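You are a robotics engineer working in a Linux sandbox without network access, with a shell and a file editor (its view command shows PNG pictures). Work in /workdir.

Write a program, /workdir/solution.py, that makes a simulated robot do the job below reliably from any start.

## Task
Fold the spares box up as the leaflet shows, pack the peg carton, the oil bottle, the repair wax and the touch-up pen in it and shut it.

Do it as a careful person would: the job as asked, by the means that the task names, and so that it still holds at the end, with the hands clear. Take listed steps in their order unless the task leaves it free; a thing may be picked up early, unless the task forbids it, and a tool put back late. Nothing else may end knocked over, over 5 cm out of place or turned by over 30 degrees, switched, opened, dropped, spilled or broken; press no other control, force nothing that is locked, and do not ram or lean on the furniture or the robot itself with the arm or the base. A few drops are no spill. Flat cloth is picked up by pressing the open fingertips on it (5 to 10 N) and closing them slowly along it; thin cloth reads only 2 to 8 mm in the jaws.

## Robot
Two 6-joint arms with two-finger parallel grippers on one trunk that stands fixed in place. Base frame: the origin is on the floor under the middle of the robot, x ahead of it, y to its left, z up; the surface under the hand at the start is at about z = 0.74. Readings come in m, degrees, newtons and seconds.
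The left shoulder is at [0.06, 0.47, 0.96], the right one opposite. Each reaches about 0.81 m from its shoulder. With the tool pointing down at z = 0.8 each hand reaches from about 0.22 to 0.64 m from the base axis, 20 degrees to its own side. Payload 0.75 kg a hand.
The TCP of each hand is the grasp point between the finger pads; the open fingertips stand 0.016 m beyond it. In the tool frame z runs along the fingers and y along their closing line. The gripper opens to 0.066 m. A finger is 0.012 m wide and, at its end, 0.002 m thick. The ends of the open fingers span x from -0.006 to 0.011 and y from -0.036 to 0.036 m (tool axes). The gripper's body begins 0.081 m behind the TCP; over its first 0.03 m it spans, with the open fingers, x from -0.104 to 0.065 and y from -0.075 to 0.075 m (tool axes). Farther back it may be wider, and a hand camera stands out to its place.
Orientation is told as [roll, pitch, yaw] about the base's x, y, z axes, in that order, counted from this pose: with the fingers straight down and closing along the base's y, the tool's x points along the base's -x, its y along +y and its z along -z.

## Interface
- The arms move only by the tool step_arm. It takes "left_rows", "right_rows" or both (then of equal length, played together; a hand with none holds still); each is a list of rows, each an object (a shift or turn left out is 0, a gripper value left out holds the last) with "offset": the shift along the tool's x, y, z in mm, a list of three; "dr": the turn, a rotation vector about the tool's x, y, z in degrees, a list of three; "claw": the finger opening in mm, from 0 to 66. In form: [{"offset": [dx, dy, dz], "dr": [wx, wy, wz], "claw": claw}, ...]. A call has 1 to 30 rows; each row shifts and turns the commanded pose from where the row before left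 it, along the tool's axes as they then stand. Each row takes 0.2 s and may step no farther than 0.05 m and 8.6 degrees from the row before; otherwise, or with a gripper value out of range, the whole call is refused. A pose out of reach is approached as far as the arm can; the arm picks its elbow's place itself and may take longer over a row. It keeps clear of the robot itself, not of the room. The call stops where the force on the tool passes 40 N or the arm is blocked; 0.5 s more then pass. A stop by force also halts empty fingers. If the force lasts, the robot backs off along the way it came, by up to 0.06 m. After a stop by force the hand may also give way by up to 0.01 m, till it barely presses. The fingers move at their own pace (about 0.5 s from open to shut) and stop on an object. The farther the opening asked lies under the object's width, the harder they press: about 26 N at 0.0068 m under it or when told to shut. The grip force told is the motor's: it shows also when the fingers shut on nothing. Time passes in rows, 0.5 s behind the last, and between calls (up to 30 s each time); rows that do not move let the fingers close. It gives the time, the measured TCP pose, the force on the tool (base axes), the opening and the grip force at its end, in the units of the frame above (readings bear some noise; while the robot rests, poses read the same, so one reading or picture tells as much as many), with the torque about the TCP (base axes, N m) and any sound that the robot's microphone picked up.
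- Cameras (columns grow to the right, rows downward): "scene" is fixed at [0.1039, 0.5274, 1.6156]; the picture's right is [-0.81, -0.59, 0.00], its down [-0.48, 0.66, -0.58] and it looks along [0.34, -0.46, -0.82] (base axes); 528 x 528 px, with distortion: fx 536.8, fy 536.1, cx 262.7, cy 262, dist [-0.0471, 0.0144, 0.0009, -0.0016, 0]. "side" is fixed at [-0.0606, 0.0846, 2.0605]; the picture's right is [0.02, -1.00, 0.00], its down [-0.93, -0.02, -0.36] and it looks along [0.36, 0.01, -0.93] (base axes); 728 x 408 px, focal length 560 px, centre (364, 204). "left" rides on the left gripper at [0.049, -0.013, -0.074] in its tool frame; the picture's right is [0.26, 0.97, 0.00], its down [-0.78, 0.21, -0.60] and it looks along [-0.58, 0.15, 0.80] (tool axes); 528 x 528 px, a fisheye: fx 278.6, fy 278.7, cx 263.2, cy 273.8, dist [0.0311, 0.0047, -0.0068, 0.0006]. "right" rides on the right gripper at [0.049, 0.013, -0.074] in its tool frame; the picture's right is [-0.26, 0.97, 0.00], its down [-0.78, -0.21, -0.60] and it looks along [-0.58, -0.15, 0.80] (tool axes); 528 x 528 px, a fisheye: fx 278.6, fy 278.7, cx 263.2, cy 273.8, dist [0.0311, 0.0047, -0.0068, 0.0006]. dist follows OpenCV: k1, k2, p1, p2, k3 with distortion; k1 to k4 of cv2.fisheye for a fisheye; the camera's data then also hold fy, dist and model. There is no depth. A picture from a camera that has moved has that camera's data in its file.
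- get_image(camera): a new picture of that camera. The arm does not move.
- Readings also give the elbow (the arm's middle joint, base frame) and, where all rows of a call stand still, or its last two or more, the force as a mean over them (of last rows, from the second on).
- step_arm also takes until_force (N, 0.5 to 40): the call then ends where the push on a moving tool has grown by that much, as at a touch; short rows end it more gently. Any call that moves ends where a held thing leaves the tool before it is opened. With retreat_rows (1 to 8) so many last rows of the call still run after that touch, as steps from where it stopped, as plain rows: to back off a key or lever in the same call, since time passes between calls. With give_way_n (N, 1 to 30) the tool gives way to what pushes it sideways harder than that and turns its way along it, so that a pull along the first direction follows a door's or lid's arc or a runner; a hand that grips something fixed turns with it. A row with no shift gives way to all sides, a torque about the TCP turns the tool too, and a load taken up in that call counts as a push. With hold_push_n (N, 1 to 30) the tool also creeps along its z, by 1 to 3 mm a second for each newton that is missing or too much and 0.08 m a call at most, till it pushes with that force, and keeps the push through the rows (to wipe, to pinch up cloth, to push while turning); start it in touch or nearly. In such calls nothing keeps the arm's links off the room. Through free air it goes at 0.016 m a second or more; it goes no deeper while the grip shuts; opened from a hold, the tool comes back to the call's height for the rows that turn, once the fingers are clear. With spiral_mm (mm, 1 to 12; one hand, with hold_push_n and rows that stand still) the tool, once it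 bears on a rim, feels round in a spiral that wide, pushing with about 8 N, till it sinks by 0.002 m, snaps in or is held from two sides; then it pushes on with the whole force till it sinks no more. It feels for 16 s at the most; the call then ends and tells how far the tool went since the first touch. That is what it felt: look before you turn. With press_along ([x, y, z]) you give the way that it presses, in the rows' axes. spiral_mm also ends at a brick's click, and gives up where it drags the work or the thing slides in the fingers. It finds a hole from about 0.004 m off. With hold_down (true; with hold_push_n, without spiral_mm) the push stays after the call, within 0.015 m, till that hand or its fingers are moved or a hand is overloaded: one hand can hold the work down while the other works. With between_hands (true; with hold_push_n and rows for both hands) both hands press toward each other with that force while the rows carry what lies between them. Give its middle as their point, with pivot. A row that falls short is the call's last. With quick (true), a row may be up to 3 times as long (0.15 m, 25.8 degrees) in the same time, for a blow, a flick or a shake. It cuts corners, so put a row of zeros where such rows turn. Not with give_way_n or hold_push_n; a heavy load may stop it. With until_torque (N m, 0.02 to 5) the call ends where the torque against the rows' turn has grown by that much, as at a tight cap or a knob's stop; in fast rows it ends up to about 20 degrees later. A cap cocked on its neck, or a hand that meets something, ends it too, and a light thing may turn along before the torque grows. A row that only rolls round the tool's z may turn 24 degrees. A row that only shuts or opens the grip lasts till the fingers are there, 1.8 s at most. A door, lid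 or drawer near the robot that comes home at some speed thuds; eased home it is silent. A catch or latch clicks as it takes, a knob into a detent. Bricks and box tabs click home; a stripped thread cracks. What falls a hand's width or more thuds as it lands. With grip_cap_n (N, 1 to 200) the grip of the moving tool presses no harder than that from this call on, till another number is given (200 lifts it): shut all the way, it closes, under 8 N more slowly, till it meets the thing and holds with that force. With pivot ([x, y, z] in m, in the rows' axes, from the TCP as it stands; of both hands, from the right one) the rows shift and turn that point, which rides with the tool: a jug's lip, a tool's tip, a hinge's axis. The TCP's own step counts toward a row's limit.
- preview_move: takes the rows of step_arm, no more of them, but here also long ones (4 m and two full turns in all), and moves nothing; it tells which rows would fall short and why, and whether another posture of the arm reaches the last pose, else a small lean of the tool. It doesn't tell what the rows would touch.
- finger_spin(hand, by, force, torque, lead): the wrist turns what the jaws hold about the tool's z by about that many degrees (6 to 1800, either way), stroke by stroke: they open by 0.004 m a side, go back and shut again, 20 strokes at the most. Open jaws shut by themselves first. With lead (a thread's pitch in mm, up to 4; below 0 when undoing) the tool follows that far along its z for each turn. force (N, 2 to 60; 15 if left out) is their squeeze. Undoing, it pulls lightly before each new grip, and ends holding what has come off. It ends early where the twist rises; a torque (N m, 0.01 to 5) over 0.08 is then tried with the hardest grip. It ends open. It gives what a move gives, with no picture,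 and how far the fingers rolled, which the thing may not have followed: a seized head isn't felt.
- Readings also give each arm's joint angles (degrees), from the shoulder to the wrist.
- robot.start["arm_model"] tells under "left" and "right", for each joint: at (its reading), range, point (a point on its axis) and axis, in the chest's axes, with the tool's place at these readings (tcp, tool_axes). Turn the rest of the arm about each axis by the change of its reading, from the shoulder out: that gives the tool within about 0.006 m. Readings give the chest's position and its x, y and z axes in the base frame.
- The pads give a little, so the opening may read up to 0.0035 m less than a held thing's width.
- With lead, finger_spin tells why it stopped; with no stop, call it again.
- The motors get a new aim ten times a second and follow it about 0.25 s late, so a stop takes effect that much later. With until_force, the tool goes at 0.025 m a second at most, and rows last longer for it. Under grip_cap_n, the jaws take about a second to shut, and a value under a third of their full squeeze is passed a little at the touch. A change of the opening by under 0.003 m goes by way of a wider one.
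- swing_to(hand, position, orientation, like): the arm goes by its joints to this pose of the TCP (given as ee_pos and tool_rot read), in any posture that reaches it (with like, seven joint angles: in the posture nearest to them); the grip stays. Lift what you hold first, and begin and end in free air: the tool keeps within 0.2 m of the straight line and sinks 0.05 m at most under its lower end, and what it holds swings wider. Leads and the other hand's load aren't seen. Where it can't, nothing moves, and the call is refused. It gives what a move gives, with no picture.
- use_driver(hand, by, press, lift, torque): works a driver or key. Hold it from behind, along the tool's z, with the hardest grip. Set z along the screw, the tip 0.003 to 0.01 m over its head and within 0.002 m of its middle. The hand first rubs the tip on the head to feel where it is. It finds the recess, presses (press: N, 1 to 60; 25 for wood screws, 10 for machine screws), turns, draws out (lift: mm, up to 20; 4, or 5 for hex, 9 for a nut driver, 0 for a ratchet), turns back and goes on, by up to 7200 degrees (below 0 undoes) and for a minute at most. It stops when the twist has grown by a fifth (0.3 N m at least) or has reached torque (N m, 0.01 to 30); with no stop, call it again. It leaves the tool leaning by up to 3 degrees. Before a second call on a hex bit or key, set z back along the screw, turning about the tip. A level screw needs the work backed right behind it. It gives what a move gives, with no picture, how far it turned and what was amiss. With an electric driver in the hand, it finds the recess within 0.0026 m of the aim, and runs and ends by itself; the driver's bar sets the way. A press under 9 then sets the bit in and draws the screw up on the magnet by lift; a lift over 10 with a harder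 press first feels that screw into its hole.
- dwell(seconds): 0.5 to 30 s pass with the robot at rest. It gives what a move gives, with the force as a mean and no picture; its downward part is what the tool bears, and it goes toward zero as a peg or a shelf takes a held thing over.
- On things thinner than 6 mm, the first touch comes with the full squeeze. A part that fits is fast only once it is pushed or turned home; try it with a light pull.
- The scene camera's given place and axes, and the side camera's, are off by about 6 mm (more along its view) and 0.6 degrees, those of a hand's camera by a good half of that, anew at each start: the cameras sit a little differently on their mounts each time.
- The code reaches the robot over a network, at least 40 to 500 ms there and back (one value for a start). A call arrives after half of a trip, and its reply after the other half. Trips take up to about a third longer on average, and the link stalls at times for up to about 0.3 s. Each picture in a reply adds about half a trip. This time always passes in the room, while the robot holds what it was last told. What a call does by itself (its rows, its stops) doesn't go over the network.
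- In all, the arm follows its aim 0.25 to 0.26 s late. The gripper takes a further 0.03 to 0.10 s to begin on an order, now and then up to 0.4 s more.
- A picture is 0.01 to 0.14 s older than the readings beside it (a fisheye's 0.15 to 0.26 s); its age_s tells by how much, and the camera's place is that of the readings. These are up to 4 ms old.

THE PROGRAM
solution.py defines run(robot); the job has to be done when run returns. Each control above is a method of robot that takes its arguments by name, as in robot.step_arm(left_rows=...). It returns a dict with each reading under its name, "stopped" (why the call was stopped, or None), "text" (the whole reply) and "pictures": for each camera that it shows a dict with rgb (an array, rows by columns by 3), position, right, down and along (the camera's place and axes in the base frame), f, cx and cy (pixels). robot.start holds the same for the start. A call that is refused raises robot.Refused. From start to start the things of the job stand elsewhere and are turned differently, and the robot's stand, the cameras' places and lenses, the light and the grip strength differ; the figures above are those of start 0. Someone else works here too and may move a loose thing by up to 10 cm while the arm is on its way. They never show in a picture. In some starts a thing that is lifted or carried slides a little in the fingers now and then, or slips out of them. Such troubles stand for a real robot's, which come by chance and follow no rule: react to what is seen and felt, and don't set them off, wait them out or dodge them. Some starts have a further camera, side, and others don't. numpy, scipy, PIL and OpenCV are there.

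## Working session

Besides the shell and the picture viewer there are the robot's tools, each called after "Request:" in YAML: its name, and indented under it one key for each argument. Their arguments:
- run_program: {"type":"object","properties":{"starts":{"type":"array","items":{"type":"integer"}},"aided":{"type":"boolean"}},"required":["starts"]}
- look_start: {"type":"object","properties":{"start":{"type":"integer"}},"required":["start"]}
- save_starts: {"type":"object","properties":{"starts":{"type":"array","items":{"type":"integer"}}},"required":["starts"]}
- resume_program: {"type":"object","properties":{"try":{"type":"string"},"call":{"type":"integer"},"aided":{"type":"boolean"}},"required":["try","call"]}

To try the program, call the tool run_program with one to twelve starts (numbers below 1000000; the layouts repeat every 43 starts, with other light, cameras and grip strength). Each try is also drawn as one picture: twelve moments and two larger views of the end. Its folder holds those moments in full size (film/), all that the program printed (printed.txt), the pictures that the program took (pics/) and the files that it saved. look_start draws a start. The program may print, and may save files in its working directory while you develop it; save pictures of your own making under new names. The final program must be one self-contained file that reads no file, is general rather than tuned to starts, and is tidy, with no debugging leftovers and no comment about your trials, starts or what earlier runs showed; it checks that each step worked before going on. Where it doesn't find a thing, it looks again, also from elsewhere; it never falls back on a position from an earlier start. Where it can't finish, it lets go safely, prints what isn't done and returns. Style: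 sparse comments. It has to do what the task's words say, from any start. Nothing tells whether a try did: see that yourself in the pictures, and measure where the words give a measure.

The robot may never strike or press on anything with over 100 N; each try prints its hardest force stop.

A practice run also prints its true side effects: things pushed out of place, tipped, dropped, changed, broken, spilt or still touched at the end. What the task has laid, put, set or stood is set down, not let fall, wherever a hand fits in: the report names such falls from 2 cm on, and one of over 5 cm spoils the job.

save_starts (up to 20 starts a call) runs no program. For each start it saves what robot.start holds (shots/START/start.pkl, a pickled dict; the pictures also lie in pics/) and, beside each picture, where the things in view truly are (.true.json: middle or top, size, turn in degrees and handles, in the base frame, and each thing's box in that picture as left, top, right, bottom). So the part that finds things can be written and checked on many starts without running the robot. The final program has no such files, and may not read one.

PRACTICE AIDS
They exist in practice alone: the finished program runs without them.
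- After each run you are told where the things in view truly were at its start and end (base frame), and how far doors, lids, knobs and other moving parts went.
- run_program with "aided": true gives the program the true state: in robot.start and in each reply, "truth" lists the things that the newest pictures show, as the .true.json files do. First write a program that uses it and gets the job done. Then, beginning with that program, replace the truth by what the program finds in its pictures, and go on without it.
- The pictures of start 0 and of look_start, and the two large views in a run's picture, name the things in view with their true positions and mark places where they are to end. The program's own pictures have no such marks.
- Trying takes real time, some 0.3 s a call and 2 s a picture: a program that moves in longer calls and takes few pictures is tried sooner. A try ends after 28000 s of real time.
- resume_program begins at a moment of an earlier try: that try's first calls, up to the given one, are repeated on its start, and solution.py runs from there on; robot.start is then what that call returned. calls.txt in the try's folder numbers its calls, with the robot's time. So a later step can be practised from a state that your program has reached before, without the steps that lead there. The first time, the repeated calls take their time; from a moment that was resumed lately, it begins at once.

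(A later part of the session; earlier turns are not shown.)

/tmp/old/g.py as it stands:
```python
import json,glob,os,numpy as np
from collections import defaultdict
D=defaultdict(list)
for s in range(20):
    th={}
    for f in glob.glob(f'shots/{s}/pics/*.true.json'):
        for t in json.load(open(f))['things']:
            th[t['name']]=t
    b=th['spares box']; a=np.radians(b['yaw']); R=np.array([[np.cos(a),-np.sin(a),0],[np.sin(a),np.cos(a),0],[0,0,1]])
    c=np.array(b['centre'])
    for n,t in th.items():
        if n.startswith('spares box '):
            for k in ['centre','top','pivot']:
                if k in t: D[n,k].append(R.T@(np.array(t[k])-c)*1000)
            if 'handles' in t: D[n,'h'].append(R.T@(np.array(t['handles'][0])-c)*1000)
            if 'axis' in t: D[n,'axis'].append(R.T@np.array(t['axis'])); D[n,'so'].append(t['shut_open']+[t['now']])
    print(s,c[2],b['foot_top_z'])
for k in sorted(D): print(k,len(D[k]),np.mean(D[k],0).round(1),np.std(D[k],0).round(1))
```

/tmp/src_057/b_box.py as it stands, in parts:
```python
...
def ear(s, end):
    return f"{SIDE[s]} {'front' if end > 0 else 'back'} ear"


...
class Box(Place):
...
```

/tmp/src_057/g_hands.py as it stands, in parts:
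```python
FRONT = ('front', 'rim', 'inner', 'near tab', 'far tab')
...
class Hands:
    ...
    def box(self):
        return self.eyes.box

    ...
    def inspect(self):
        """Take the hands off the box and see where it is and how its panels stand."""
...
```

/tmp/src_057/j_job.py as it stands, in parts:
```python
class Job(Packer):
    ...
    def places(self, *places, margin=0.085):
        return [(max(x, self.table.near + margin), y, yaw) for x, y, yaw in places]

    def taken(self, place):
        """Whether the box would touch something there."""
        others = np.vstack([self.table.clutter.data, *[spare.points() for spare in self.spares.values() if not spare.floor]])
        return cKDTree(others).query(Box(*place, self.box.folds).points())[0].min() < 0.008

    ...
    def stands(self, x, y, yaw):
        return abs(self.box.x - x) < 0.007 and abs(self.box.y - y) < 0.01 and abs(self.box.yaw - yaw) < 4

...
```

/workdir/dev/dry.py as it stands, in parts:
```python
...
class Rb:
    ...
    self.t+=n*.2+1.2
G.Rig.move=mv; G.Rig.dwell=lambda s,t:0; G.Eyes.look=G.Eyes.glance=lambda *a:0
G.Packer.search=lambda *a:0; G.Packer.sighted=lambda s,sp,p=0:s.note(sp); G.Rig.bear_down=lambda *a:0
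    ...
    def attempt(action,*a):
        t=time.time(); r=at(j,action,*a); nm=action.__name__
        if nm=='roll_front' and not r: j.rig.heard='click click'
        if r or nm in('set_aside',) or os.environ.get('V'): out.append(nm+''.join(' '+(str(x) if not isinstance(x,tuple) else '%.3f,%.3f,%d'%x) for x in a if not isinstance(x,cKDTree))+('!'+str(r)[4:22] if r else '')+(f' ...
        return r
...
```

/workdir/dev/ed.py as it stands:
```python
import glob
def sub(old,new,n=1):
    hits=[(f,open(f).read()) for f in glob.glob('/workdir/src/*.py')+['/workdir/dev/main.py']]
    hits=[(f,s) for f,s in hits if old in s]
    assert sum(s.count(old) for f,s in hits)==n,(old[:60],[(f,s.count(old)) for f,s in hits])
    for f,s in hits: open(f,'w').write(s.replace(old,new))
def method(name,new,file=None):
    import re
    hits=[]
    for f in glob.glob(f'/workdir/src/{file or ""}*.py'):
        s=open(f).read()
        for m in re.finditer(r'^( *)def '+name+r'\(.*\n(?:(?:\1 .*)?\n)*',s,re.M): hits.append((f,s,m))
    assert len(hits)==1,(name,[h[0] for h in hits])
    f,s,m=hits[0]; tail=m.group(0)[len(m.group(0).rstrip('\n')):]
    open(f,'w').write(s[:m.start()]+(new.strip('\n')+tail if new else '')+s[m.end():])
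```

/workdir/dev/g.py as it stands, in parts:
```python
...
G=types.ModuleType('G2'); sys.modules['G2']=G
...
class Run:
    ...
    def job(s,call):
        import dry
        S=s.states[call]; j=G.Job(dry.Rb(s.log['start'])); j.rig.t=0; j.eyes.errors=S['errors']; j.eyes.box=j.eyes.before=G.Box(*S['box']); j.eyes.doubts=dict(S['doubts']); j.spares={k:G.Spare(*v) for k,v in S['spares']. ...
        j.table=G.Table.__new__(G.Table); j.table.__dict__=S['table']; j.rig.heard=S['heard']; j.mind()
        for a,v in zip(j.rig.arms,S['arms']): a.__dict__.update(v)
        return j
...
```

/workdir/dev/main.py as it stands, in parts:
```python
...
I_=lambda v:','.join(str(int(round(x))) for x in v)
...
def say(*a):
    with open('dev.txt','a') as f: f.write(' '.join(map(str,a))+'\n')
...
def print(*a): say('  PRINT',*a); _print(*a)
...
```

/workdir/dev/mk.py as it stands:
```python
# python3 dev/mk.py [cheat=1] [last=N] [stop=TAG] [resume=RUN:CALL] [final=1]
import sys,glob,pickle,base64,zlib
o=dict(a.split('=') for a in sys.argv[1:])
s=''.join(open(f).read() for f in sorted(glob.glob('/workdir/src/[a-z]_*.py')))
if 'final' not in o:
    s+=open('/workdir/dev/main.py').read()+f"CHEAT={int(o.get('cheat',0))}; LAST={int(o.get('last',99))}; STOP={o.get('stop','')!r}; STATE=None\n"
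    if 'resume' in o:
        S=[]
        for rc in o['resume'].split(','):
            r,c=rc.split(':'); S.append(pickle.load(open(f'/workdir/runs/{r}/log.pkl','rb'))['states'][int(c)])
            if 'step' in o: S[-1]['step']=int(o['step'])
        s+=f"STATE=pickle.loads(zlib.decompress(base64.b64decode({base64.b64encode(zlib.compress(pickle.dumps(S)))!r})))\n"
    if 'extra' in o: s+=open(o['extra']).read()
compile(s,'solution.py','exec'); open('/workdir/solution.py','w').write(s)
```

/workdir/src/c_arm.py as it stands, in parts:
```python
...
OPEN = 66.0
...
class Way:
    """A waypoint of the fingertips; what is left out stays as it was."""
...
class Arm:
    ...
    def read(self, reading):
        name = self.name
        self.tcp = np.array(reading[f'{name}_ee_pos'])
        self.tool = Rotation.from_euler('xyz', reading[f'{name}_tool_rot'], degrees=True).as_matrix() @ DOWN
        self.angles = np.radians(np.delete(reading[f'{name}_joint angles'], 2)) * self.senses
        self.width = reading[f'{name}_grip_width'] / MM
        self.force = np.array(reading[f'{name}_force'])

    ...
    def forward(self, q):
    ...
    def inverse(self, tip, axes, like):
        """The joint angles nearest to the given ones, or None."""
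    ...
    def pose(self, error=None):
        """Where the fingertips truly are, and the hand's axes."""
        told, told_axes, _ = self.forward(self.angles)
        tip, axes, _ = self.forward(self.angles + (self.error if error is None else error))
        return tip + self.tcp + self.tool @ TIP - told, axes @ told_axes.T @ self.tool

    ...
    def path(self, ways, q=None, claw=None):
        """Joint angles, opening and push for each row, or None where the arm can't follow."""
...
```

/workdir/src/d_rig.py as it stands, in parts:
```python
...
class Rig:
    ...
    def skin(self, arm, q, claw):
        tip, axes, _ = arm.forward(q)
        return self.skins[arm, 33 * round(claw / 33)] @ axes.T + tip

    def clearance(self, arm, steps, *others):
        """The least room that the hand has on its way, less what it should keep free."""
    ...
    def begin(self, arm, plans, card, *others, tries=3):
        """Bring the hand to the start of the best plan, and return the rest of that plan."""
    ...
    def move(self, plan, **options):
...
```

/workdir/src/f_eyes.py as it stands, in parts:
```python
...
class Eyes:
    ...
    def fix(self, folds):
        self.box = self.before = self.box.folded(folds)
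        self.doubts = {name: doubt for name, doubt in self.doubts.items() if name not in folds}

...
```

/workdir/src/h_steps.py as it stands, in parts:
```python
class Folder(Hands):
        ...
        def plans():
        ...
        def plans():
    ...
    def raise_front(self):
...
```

```bash
cd /workdir/dev && export OMP_NUM_THREADS=1 OPENBLAS_NUM_THREADS=1 && cat > /tmp/x.py <<'E'
from ed import sub, method
sub("[(60, -160), (60, -200), (0, -215)]","[(75, -150), (60, -190), (0, -215)]")
sub("""            if self.locked():
                self.eyes.fix(dict.fromkeys([*FRONT[:3], 'near side', 'far side', ear(1, 1), ear(-1, 1)], 90))
                break
""","""            if self.locked():
                break
""")
method('locked','''
    def locked(self):
        """Whether the tabs have clicked home. From then on the front half of the tray stands square."""
        clicked = 'click' in self.rig.heard
        if clicked:
            self.eyes.fix(dict.fromkeys([*FRONT[:3], 'near side', 'far side', ear(1, 1), ear(-1, 1)], 90))
        return clicked
''')
sub("self.move({L: [Way(claw=OPEN, rows=3), Way(spot + 0.01","self.move({L: [Way(), Way(rows=2), Way(claw=OPEN, rows=3), Way(spot + 0.01")
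sub("let_go = [Way(claw=min(arm.width + 24, OPEN), rows=3)]","let_go = [Way(), Way(claw=min(arm.width + 24, OPEN), rows=3)]")
method('ensure','''
    def ensure(self, done, places, action, *args, tries=3):
        """Repeat an action till it shows, and move the box on to the next place where the hands lack room."""
        while tries and not done():
            if isinstance(self.attempt(action, *args), NoRoom) and places:
                place, *places = sorted(places, key=lambda place: (self.taken(place), self.stands(*place)))
                self.attempt(self.bring, place)
            else:
                tries -= 1
        return done()
''')
E
python3 - < /tmp/x.py; cat > /tmp/y.py <<'E'
from g import *
import dry,itertools,re
G.print=lambda *a:0
def call(run,pat):
    L=open(f'/workdir/runs/{run}/dev.txt').read().split('\n'); last=None
    for l in L:
        if l.startswith(pat): return last
        m=re.match(r'    #(\d+)',l)
        if m: last=int(m.group(1))
P=[(.37,-.125,-5),(.37,-.135,-7),(.37,-.14,-8),(.36,-.125,-5),(.36,-.135,-7),(.35,-.13,-6),(.36,-.145,-8),(.38,-.15,-14),(.36,-.095,-3)]
for s in sys.argv[1:]:
    run=f'057_start{s}'; r=Run(run); out=[]
    for p in P:
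        o=''
        for a in ('raise_front','crease_rim','roll_front'):
            j=r.job(call(run,a)); j.eyes.box=G.Box(*j.places(p)[0],j.box.folds)
            try: getattr(j,a)(); o+='+'
            except G.Failed as f: o+='-'
        out.append(o)
    print(s,round(j.table.near,3),*out,flush=True)
E
cp /tmp/y.py feas2.py; (python3 feas2.py 11 13 14 15 & python3 feas2.py 16 18 19; wait)
```

```text
Traceback (most recent call last):
  File "/workdir/src/d_rig.py", line 114, in swing
    reading = self.robot.swing_to(hand=arm.name, position=(tip - axes @ TIP).tolist(),
              ^^^^^^^^^^^^^^^^^^^
AttributeError: 'Rb' object has no attribute 'swing_to'

During handling of the above exception, another exception occurred:

Traceback (most recent call last):
  File "/workdir/dev/feas2.py", line 17, in <module>
    try: getattr(j,a)(); o+='+'
         ~~~~~~~~~~~~^^
  File "/workdir/src/h_steps.py", line 187, in raise_front
    ways = self.at_front(plan)
  File "/workdir/src/h_steps.py", line 172, in at_front
    return self.work(self.left, plans, self.holds(self.right, [(0, -25), (15, -30)], spins=(-90, 90, 0)))
           ~~~~~~~~~^^^^^^^^^^^^^^^^^^^^^^^^^^^^^^^^^^^^^^^^^^^^^^^^^^^^^^^^^^^^^^^^^^^^^^^^^^^^^^^^^^^^^
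  File "/workdir/src/g_hands.py", line 78, in work
    self.press(holder, holds, best[1])
    ~~~~~~~~~~^^^^^^^^^^^^^^^^^^^^^^^^
  File "/workdir/src/g_hands.py", line 61, in press
    self.move({arm: self.begin(arm, holds, self.clear_of(holds), *others)})
                    ~~~~~~~~~~^^^^^^^^^^^^^^^^^^^^^^^^^^^^^^^^^^^^^^^^^^^
  File "/workdir/src/g_hands.py", line 23, in begin
    return self.rig.begin(arm, list(plans), self.box.raised()[0], *others)
           ~~~~~~~~~~~~~~^^^^^^^^^^^^^^^^^^^^^^^^^^^^^^^^^^^^^^^^^^^^^^^^^
  File "/workdir/src/d_rig.py", line 130, in begin
    self.swing(arm, ways[0].by_joints)
    ~~~~~~~~~~^^^^^^^^^^^^^^^^^^^^^^^^
  File "/workdir/src/d_rig.py", line 117, in swing
    except self.robot.Refused:
           ^^^^^^^^^^^^^^^^^^
AttributeError: 'Rb' object has no attribute 'Refused'
Traceback (most recent call last):
  File "/workdir/src/d_rig.py", line 114, in swing
    reading = self.robot.swing_to(hand=arm.name, position=(tip - axes @ TIP).tolist(),
              ^^^^^^^^^^^^^^^^^^^
AttributeError: 'Rb' object has no attribute 'swing_to'

During handling of the above exception, another exception occurred:

Traceback (most recent call last):
  File "/workdir/dev/feas2.py", line 17, in <module>
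    try: getattr(j,a)(); o+='+'
         ~~~~~~~~~~~~^^
  File "/workdir/src/h_steps.py", line 187, in raise_front
    ways = self.at_front(plan)
  File "/workdir/src/h_steps.py", line 172, in at_front
    return self.work(self.left, plans, self.holds(self.right, [(0, -25), (15, -30)], spins=(-90, 90, 0)))
           ~~~~~~~~~^^^^^^^^^^^^^^^^^^^^^^^^^^^^^^^^^^^^^^^^^^^^^^^^^^^^^^^^^^^^^^^^^^^^^^^^^^^^^^^^^^^^^
  File "/workdir/src/g_hands.py", line 78, in work
    self.press(holder, holds, best[1])
    ~~~~~~~~~~^^^^^^^^^^^^^^^^^^^^^^^^
  File "/workdir/src/g_hands.py", line 61, in press
    self.move({arm: self.begin(arm, holds, self.clear_of(holds), *others)})
                    ~~~~~~~~~~^^^^^^^^^^^^^^^^^^^^^^^^^^^^^^^^^^^^^^^^^^^
  File "/workdir/src/g_hands.py", line 23, in begin
    return self.rig.begin(arm, list(plans), self.box.raised()[0], *others)
           ~~~~~~~~~~~~~~^^^^^^^^^^^^^^^^^^^^^^^^^^^^^^^^^^^^^^^^^^^^^^^^^
  File "/workdir/src/d_rig.py", line 130, in begin
    self.swing(arm, ways[0].by_joints)
    ~~~~~~~~~~^^^^^^^^^^^^^^^^^^^^^^^^
  File "/workdir/src/d_rig.py", line 117, in swing
    except self.robot.Refused:
           ^^^^^^^^^^^^^^^^^^
AttributeError: 'Rb' object has no attribute 'Refused'
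```

```bash
cd /workdir/dev && export OMP_NUM_THREADS=1 OPENBLAS_NUM_THREADS=1 && sed -i 's/^G.Rig.move=mv;/G.Rig.swing=lambda s,a,q:mv(s,{a:[G.Way(by_joints=q)]}); G.Rig.move=mv;/' dry.py; (python3 feas2.py 11 13 14 15 & python3 feas2.py 16 18 19; wait) 2>&1 | tail -12
```

```text
16 0.18 +++ +++ +++ +++ +++ +++ +++ +++ +++
11 0.228 +++ +++ +++ +++ +++ +++ +++ +++ +++
18 0.188 +++ +++ +++ +++ +++ +++ +++ +++ --+
13 0.184 +++ +++ +++ +++ +++ +++ +++ +++ +++
19 0.184 +++ +++ +++ -++ +++ +++ +++ +++ --+
14 0.18 +++ +++ +++ +++ +++ +++ +++ +++ +++
15 0.188 -++ +++ +++ -++ +++ +++ +++ +++ --+
```

```bash
cd /workdir/dev && export OMP_NUM_THREADS=1 OPENBLAS_NUM_THREADS=1 && cat > /tmp/x.py <<'E'
from ed import sub, method
sub("places = self.places((0.37, -0.125, -5), (0.37, -0.14, -8), (0.38, -0.15, -14), (0.36, -0.095, -3))","places = self.places((0.37, -0.135, -6), (0.36, -0.145, -8), (0.37, -0.115, -5), (0.38, -0.15, -14))")
E
python3 - < /tmp/x.py; (python3 dry.py 2 & python3 dry.py 17; wait) 2>&1 | tail; cat > /tmp/extra.py <<'E'
def lay_out(self):
    for arm in self.rig.arms:
        for q in ([.1,.15,1.9,-.8,-1.,-1.5],[.2,.1,1.8,.3,1.,-1.],[.0,.1,1.9,-1.6,-1.,0],[.2,.1,1.8,-.3,1.,1.]):
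            q=np.array(q)*arm.senses; t,a,_=arm.forward(q)
            self.rig.ranked=lambda *x:iter([(1,0,[(q,66,np.zeros(3))])])
            self.begin(arm,[[Way(t,a,66)]]); say(arm.name,I_(np.degrees(arm.angles+arm.error-q)),I_((arm.pose()[0]-t)*1e3))
    del self.rig.ranked
    import resource; say('rss',resource.getrusage(0).ru_maxrss//1000)
Job.lay_out=lay_out
E
cd ..; python3 dev/mk.py last=1 extra=/tmp/extra.py
```

```text
17 e0.188 OK 1111 
2 e0.188 OK 1198 set_aside peg carton[9s]; raise_front!hands have no room; raise_front!hands have no room; raise_front!hands have no room
```

Request:
run_program:
  starts: [19]
  aided: true

```text
start 19: the program ran to its end; ended at 197 s after 105 calls; force stops 0; side effects: none; picture: runs/058_start19/film.png
truly, at the start (base frame, m): spares box middle [0.446, -0.139, 0.741], turned 179.0 degrees; peg carton middle [0.244, 0.018, 0.753], turned 65.0 degrees; spares box inside top [0.446, -0.141, 0.743], turned 179.0 degrees; oil bottle middle [0.371, 0.121, 0.753], turned -119.0 degrees; repair wax middle [0.522, 0.178, 0.751], turned 8.0 degrees; touch-up pen middle [0.519, 0.094, 0.748], turned -33.0 degrees; screw-in leg middle [0.35, 0.225, 0.789], turned -90.0 degrees; screw-in leg middle [0.26, 0.225, 0.789], turned -90.0 degrees; screw-in leg middle [0.35, 0.312, 0.789], turned -90.0 degrees; spares box back wall middle [0.444, -0.24, 0.741], turned to -0.0 degrees (shut 90.0, open 0.0); spares box right back ear middle [0.328, -0.237, 0.741], turned to 0.0 degrees (shut 90.0, open 0.0); orange locking pin middle [0.44, 0.265, 0.759], turned -90.0 degrees; spares box right side middle [0.33, -0.137, 0.741], turned to 0.0 degrees (shut 90.0, open 0.0); screw-in leg middle [0.26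, 0.312, 0.789], turned -90.0 degrees; orange locking pin middle [0.49, 0.265, 0.759], turned -90.0 degrees; orange locking pin middle [0.44, 0.315, 0.759], turned -90.0 degrees
truly, at the end (base frame, m): spares box middle [0.446, -0.139, 0.741], turned 179.0 degrees; peg carton middle [0.244, 0.018, 0.753], turned 65.0 degrees; spares box inside top [0.446, -0.141, 0.743], turned 179.0 degrees; oil bottle middle [0.371, 0.121, 0.753], turned -119.0 degrees; repair wax middle [0.522, 0.178, 0.751], turned 8.0 degrees; touch-up pen middle [0.519, 0.094, 0.748], turned -33.0 degrees; spares box inner wall middle [0.449, 0.016, 0.741], turned to 0.0 degrees (shut 90.0, open 0.0); spares box wall top middle [0.449, -0.011, 0.741], turned to -0.0 degrees (shut 90.0, open 0.0); spares box right lid wing middle [0.336, -0.336, 0.741], turned to 0.0 degrees (shut 90.0, open 0.0); spares box lid middle [0.442, -0.335, 0.741], turned to 0.0 degrees (shut 90.0, open 0.0); spares box front wall middle [0.448, -0.038, 0.741], turned to -0.0 degrees (shut 90.0, open 0.0); spares box right front ear middle [0.333, -0.034, 0.741], turned to -0.0 degrees (shut 90.0, open 0.0); spares box back wall middle [0.444, -0.24, 0.741], turned to -0.0 degrees (shut 90.0, open 0.0); spares box right back ear middle [0.328, -0.237, 0.741], turned to 0.0 degrees (shut 90.0, open 0.0); screw-in leg middle [0.35, 0.225, 0.789], turned -90.0 degrees; spares box lid flap middle [0.44, -0.426, 0.741], turned to 0.0 degrees (shut 90.0, open 0.0)
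truly, parts that move: spares box back wall turns from 90 (shut) to 0 (open) degrees: -0 at the start, -0 to -0 on the way, -0 at the end; spares box right back ear turns from 90 (shut) to 0 (open) degrees: 0 at the start, 0 to 0 on the way, 0 at the end; spares box right side turns from 90 (shut) to 0 (open) degrees: 0 at the start, 0 to 0 on the way, 0 at the end; spares box right lid wing turns from 90 (shut) to 0 (open) degrees: 0 at the start, 0 to 0 on the way, 0 at the end; spares box right front ear turns from 90 (shut) to 0 (open) degrees: -0 at the start, -0 to -0 on the way, -0 at the end; spares box front wall turns from 90 (shut) to 0 (open) degrees: -0 at the start, -0 to -0 on the way, -0 at the end; spares box wall top turns from 90 (shut) to 0 (open) degrees: -0 at the start, -0 to -0 on the way, -0 at the end; spares box inner wall turns from 90 (shut) to 0 (open) degrees: 0 at the start, 0 to 0 on the way, 0 at the end
The box is folded, packed and shut.
```

```bash
cd /workdir; cat runs/058_start19/dev.txt | cut -c1-200; grep -A1 swing runs/058_start19/trace.txt | cut -c1-120 | grep -v "^--" | head -24
```

```text
== survey cpu0
  box 445,-138,-1 off [-1.4  1.4 -0.4] table 184,-532 err -1,1,0,3,0,-1 0,0,0,1,1,-2 peg-1,2 oil1,2 rep-1,-1 tou-2,1 #61
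== lay_out cpu30
left 0,0,0,0,0,1 1,2,-6
left 0,0,0,0,0,0 -2,-2,-4
left 0,0,0,0,0,0 1,1,-5
left 0,0,0,0,0,0 -1,-1,-2
right 0,1,0,0,0,0 4,1,-13
right 0,0,0,0,0,0 -2,2,-3
right 0,0,0,-1,0,0 0,-3,-5
right 0,0,0,1,0,0 -1,2,-3
rss 440
  PRINT The box is folded, packed and shut.
END t197 cpu30 back-0 nbe0 ns0 nw0 nfe-0 front-0 rim-0 inner0 lid0 fbe0 fw0 fs0 flap0 ffe-0
swing 1.9s 23,8,0,104,-17,-20,-70 -> 23,9,0,104,-18,-20,-70
#64 t113 L146,352,369 aim147,352,374 w66.0 F0,2,1|R-102,-182,182 aim-102,-184,180 w66.0 F1,0,0|B445,-138,-1,0 
swing 1.9s 8,6,0,106,-11,20,-73 -> 8,7,0,107,-12,20,-73
#69 t122 L128,552,241 aim130,552,247 w66.0 F-1,0,0|R-102,-182,182 aim-102,-184,180 w66.0 F0,0,0|B445,-138,-1,0 
swing 1.8s 5,5,0,106,-34,-20,-30 -> 5,5,0,106,-35,-19,-30
#74 t132 L175,513,372 aim174,512,380 w66.0 F0,0,1|R-102,-182,182 aim-102,-184,180 w66.0 F1,-1,1|B445,-138,-1,0 
swing 1.9s 5,5,0,106,-52,20,27 -> 5,5,0,106,-51,20,27
#79 t142 L143,617,280 aim143,618,285 w66.0 F0,0,0|R-102,-182,182 aim-102,-184,180 w66.0 F0,0,0|B445,-138,-1,0 
swing 1.8s 14,2,0,115,-18,-21,-63 -> 14,2,0,115,-18,-20,-63
#84 t151 L28,574,211 aim29,575,213 w66.0 F0,0,-1|R151,-180,348 aim150,-179,355 w66.0 F0,0,1|B445,-138,-1,0 
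swing 1.9s 9,7,0,106,-15,19,-69 -> 9,7,0,107,-16,19,-68
#89 t161 L28,574,211 aim29,575,213 w66.0 F1,1,0|R148,-271,241 aim149,-270,247 w66.0 F-1,0,0|B445,-138,-1,0 
swing 1.9s 6,5,0,106,-38,-21,-26 -> 6,6,0,107,-37,-20,-28
#94 t170 L28,573,211 aim29,575,213 w66.0 F0,1,0|R193,-230,373 aim192,-228,380 w66.0 F1,-1,1|B445,-138,-1,0 
swing 1.8s 6,5,0,106,-55,19,31 -> 6,6,0,106,-56,19,32
#99 t180 L28,573,211 aim29,575,213 w66.0 F0,0,0|R166,-334,281 aim166,-336,285 w66.0 F1,0,0|B445,-138,-1,0 
```

```bash
cd /workdir/dev && export OMP_NUM_THREADS=1 OPENBLAS_NUM_THREADS=1 && cat > /tmp/x.py <<'E'
from g import *
import dry,itertools,re
G.print=lambda *a:0
os.environ['V']='1'
j=dry.run(2,1,5)
print(j.table.right,{k:(round(v.x,3),round(v.y,3),round(v.yaw)) for k,v in j.spares.items()})
F=dict(j.box.folds); F.update({'front':8,'rim':0,'inner':0,'far side':85,'near side':85,'far front ear':80,'near front ear':80})
for p in [(.37,-.125,-5),(.37,-.135,-6),(.36,-.145,-8),(.37,-.115,-5),(.38,-.15,-14)]:
  for side in (85,75):
    j.eyes.box=G.Box(*p,{**F,'near side':side})
    try: j.raise_front(); print(p,side,'ok',j.taken(p))
    except G.Failed as f: print(p,side,f)
    j.inspect()
E
python3 - < /tmp/x.py
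```

```text
2 e0.188 OK 620 set_aside peg carton[8s]; bring 0.398,-0.140,0; ease_side -1; ease_side 1; fold_side 1; fold_side -1; fold_ear -1 -1; fold_ear -1 1; fold_ear 1 -1; fold_ear 1 1; ease_front; bring 0.370,-0.135,-6; raise_front!hands have no room; bring 0.360,-0.145,-8; raise_front!hands have no room; bring 0.370,-0.115,-5; raise_front!hands have no room; bring 0.380,-0.150,-14; raise_front; crease_rim; roll_front; press_front
-0.584 {'peg carton': (np.float64(0.54), np.float64(0.112), 0), 'oil bottle': (0.438, 0.096, -104), 'repair wax': (0.243, 0.076, -85), 'touch-up pen': (0.539, 0.018, -28)}
(0.37, -0.125, -5) 85 the hands have no room side by side
(0.37, -0.125, -5) 75 the hands have no room side by side
(0.37, -0.135, -6) 85 the hands have no room side by side
(0.37, -0.135, -6) 75 the hands have no room side by side
(0.36, -0.145, -8) 85 the hands have no room side by side
(0.36, -0.145, -8) 75 the hands have no room side by side
(0.37, -0.115, -5) 85 the hands have no room side by side
(0.37, -0.115, -5) 75 the hands have no room side by side
(0.38, -0.15, -14) 85 ok False
(0.38, -0.15, -14) 75 ok False
```

```bash
cd /workdir/dev && export OMP_NUM_THREADS=1 OPENBLAS_NUM_THREADS=1 && cat > /tmp/x.py <<'E'
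from g import *
import dry,itertools,re
G.print=lambda *a:0
j=dry.run(2,1,2)
F=dict(j.box.folds); F.update({'front':8,'rim':0,'inner':0,'far side':85,'near side':85,'far front ear':80,'near front ear':80,'far back ear':80,'near back ear':80})
j.eyes.box=G.Box(.37,-.135,-6,F)
def work(arm,plans,holds):
    R=j.rig
    for ways,post in zip(plans(),itertools.product((-20, -28, -12, -34), (-90, 90))):
        for pitch in (9,-9):
            q=arm.inverse(ways[0].at, ways[0].axes, arm.joints * [1, 1, 1, 0, 0, 1] + [0, 0, 0, 0, pitch, 0])
            st=q is not None and arm.path(ways,q)
            if not st: print(post,pitch,'unreach'); continue
            P=np.vstack([R.skin(arm,s[0],s[1]) for s in st])
            print(post,pitch,np.degrees(np.abs([s[0][[2,4]] for s in st]).min(0)),'clear',round(R.clearance(arm,st)*1e3),[round((t.query(P)[0].min()-m)*1e3) for t,m in R.obstacles])
    raise SystemExit
j.work=work; print(list(j.spares)); j.raise_front()
E
python3 - < /tmp/x.py
```

```text
2 e0.188 OK 115 set_aside peg carton[8s]
['peg carton', 'oil bottle', 'repair wax', 'touch-up pen']
(-20, -90) 9 unreach
(-20, -90) -9 unreach
(-20, 90) 9 [81.8 10.2] clear -12 [-12, 95, 10, 47, 95]
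(-20, 90) -9 [81.8 10.2] clear -12 [-12, 95, 10, 47, 95]
(-28, -90) 9 unreach
(-28, -90) -9 unreach
(-28, 90) 9 unreach
(-28, 90) -9 unreach
(-12, -90) 9 unreach
(-12, -90) -9 unreach
(-12, 90) 9 [75.8 20. ] clear -11 [-11, 78, 6, 60, 91]
(-12, 90) -9 [75.8 20. ] clear -11 [-11, 78, 6, 60, 91]
(-34, -90) 9 unreach
(-34, -90) -9 unreach
(-34, 90) 9 [90.2  1.8] clear -11 [-11, 106, 17, 25, 99]
(-34, 90) -9 [90.2  1.8] clear -11 [-11, 106, 17, 25, 99]
```

```bash
cd /workdir/dev && export OMP_NUM_THREADS=1 OPENBLAS_NUM_THREADS=1 && sed -i 's/^P=.*/P=[(.36,-.165,-10),(.37,-.17,-14),(.36,-.18,-10),(.36,-.155,-9)]/' feas2.py && (python3 feas2.py 11 13 14 & python3 feas2.py 15 18 19; wait) 2>&1 | tail -12; cat > /tmp/x.py <<'E'
from ed import sub, method
sub("(0.37, -0.135, -6), (0.36, -0.145, -8), (0.37, -0.115, -5), (0.38, -0.15, -14))","(0.37, -0.135, -6), (0.365, -0.155, -10), (0.37, -0.115, -5), (0.37, -0.175, -14))")
E
python3 - < /tmp/x.py; (python3 dry.py 2 4 & python3 dry.py 8 12; wait) 2>&1 | tail; cd ..; python3 dev/mk.py
```

```text
11 0.228 +-+ +-- +-- ++-
15 0.188 +-+ +-- +-- ++-
18 0.188 +-+ +-- +-- ++-
13 0.184 +-+ +-- +-- ++-
19 0.184 +-+ +-- +-- ++-
14 0.18 +-+ +-- +-- ++-
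8 e0.236 OK 1126 
2 e0.188 OK 1233 set_aside peg carton[8s]; raise_front!hands have no room; raise_front!hands have no room; raise_front!hands have no room; crease_rim!hands have no room; crease_rim!hands have no room
12 e0.236 OK 1137 set_aside peg carton[10s]
4 e0.236 OK 1142 set_aside repair wax
```

```bash
cd /workdir/dev && export OMP_NUM_THREADS=1 OPENBLAS_NUM_THREADS=1 && cat > /tmp/x.py <<'E'
from ed import sub, method
sub("(0.365, -0.155, -10), (0.37, -0.115, -5)","(0.38, -0.15, -14), (0.37, -0.115, -5)")
E
python3 - < /tmp/x.py; (python3 dry.py 2 & python3 dry.py 0; wait) 2>&1 | tail; cd ..; python3 dev/mk.py
```

```text
0 e0.188 OK 1135 
2 e0.188 OK 1163 set_aside peg carton[8s]; raise_front!hands have no room
```

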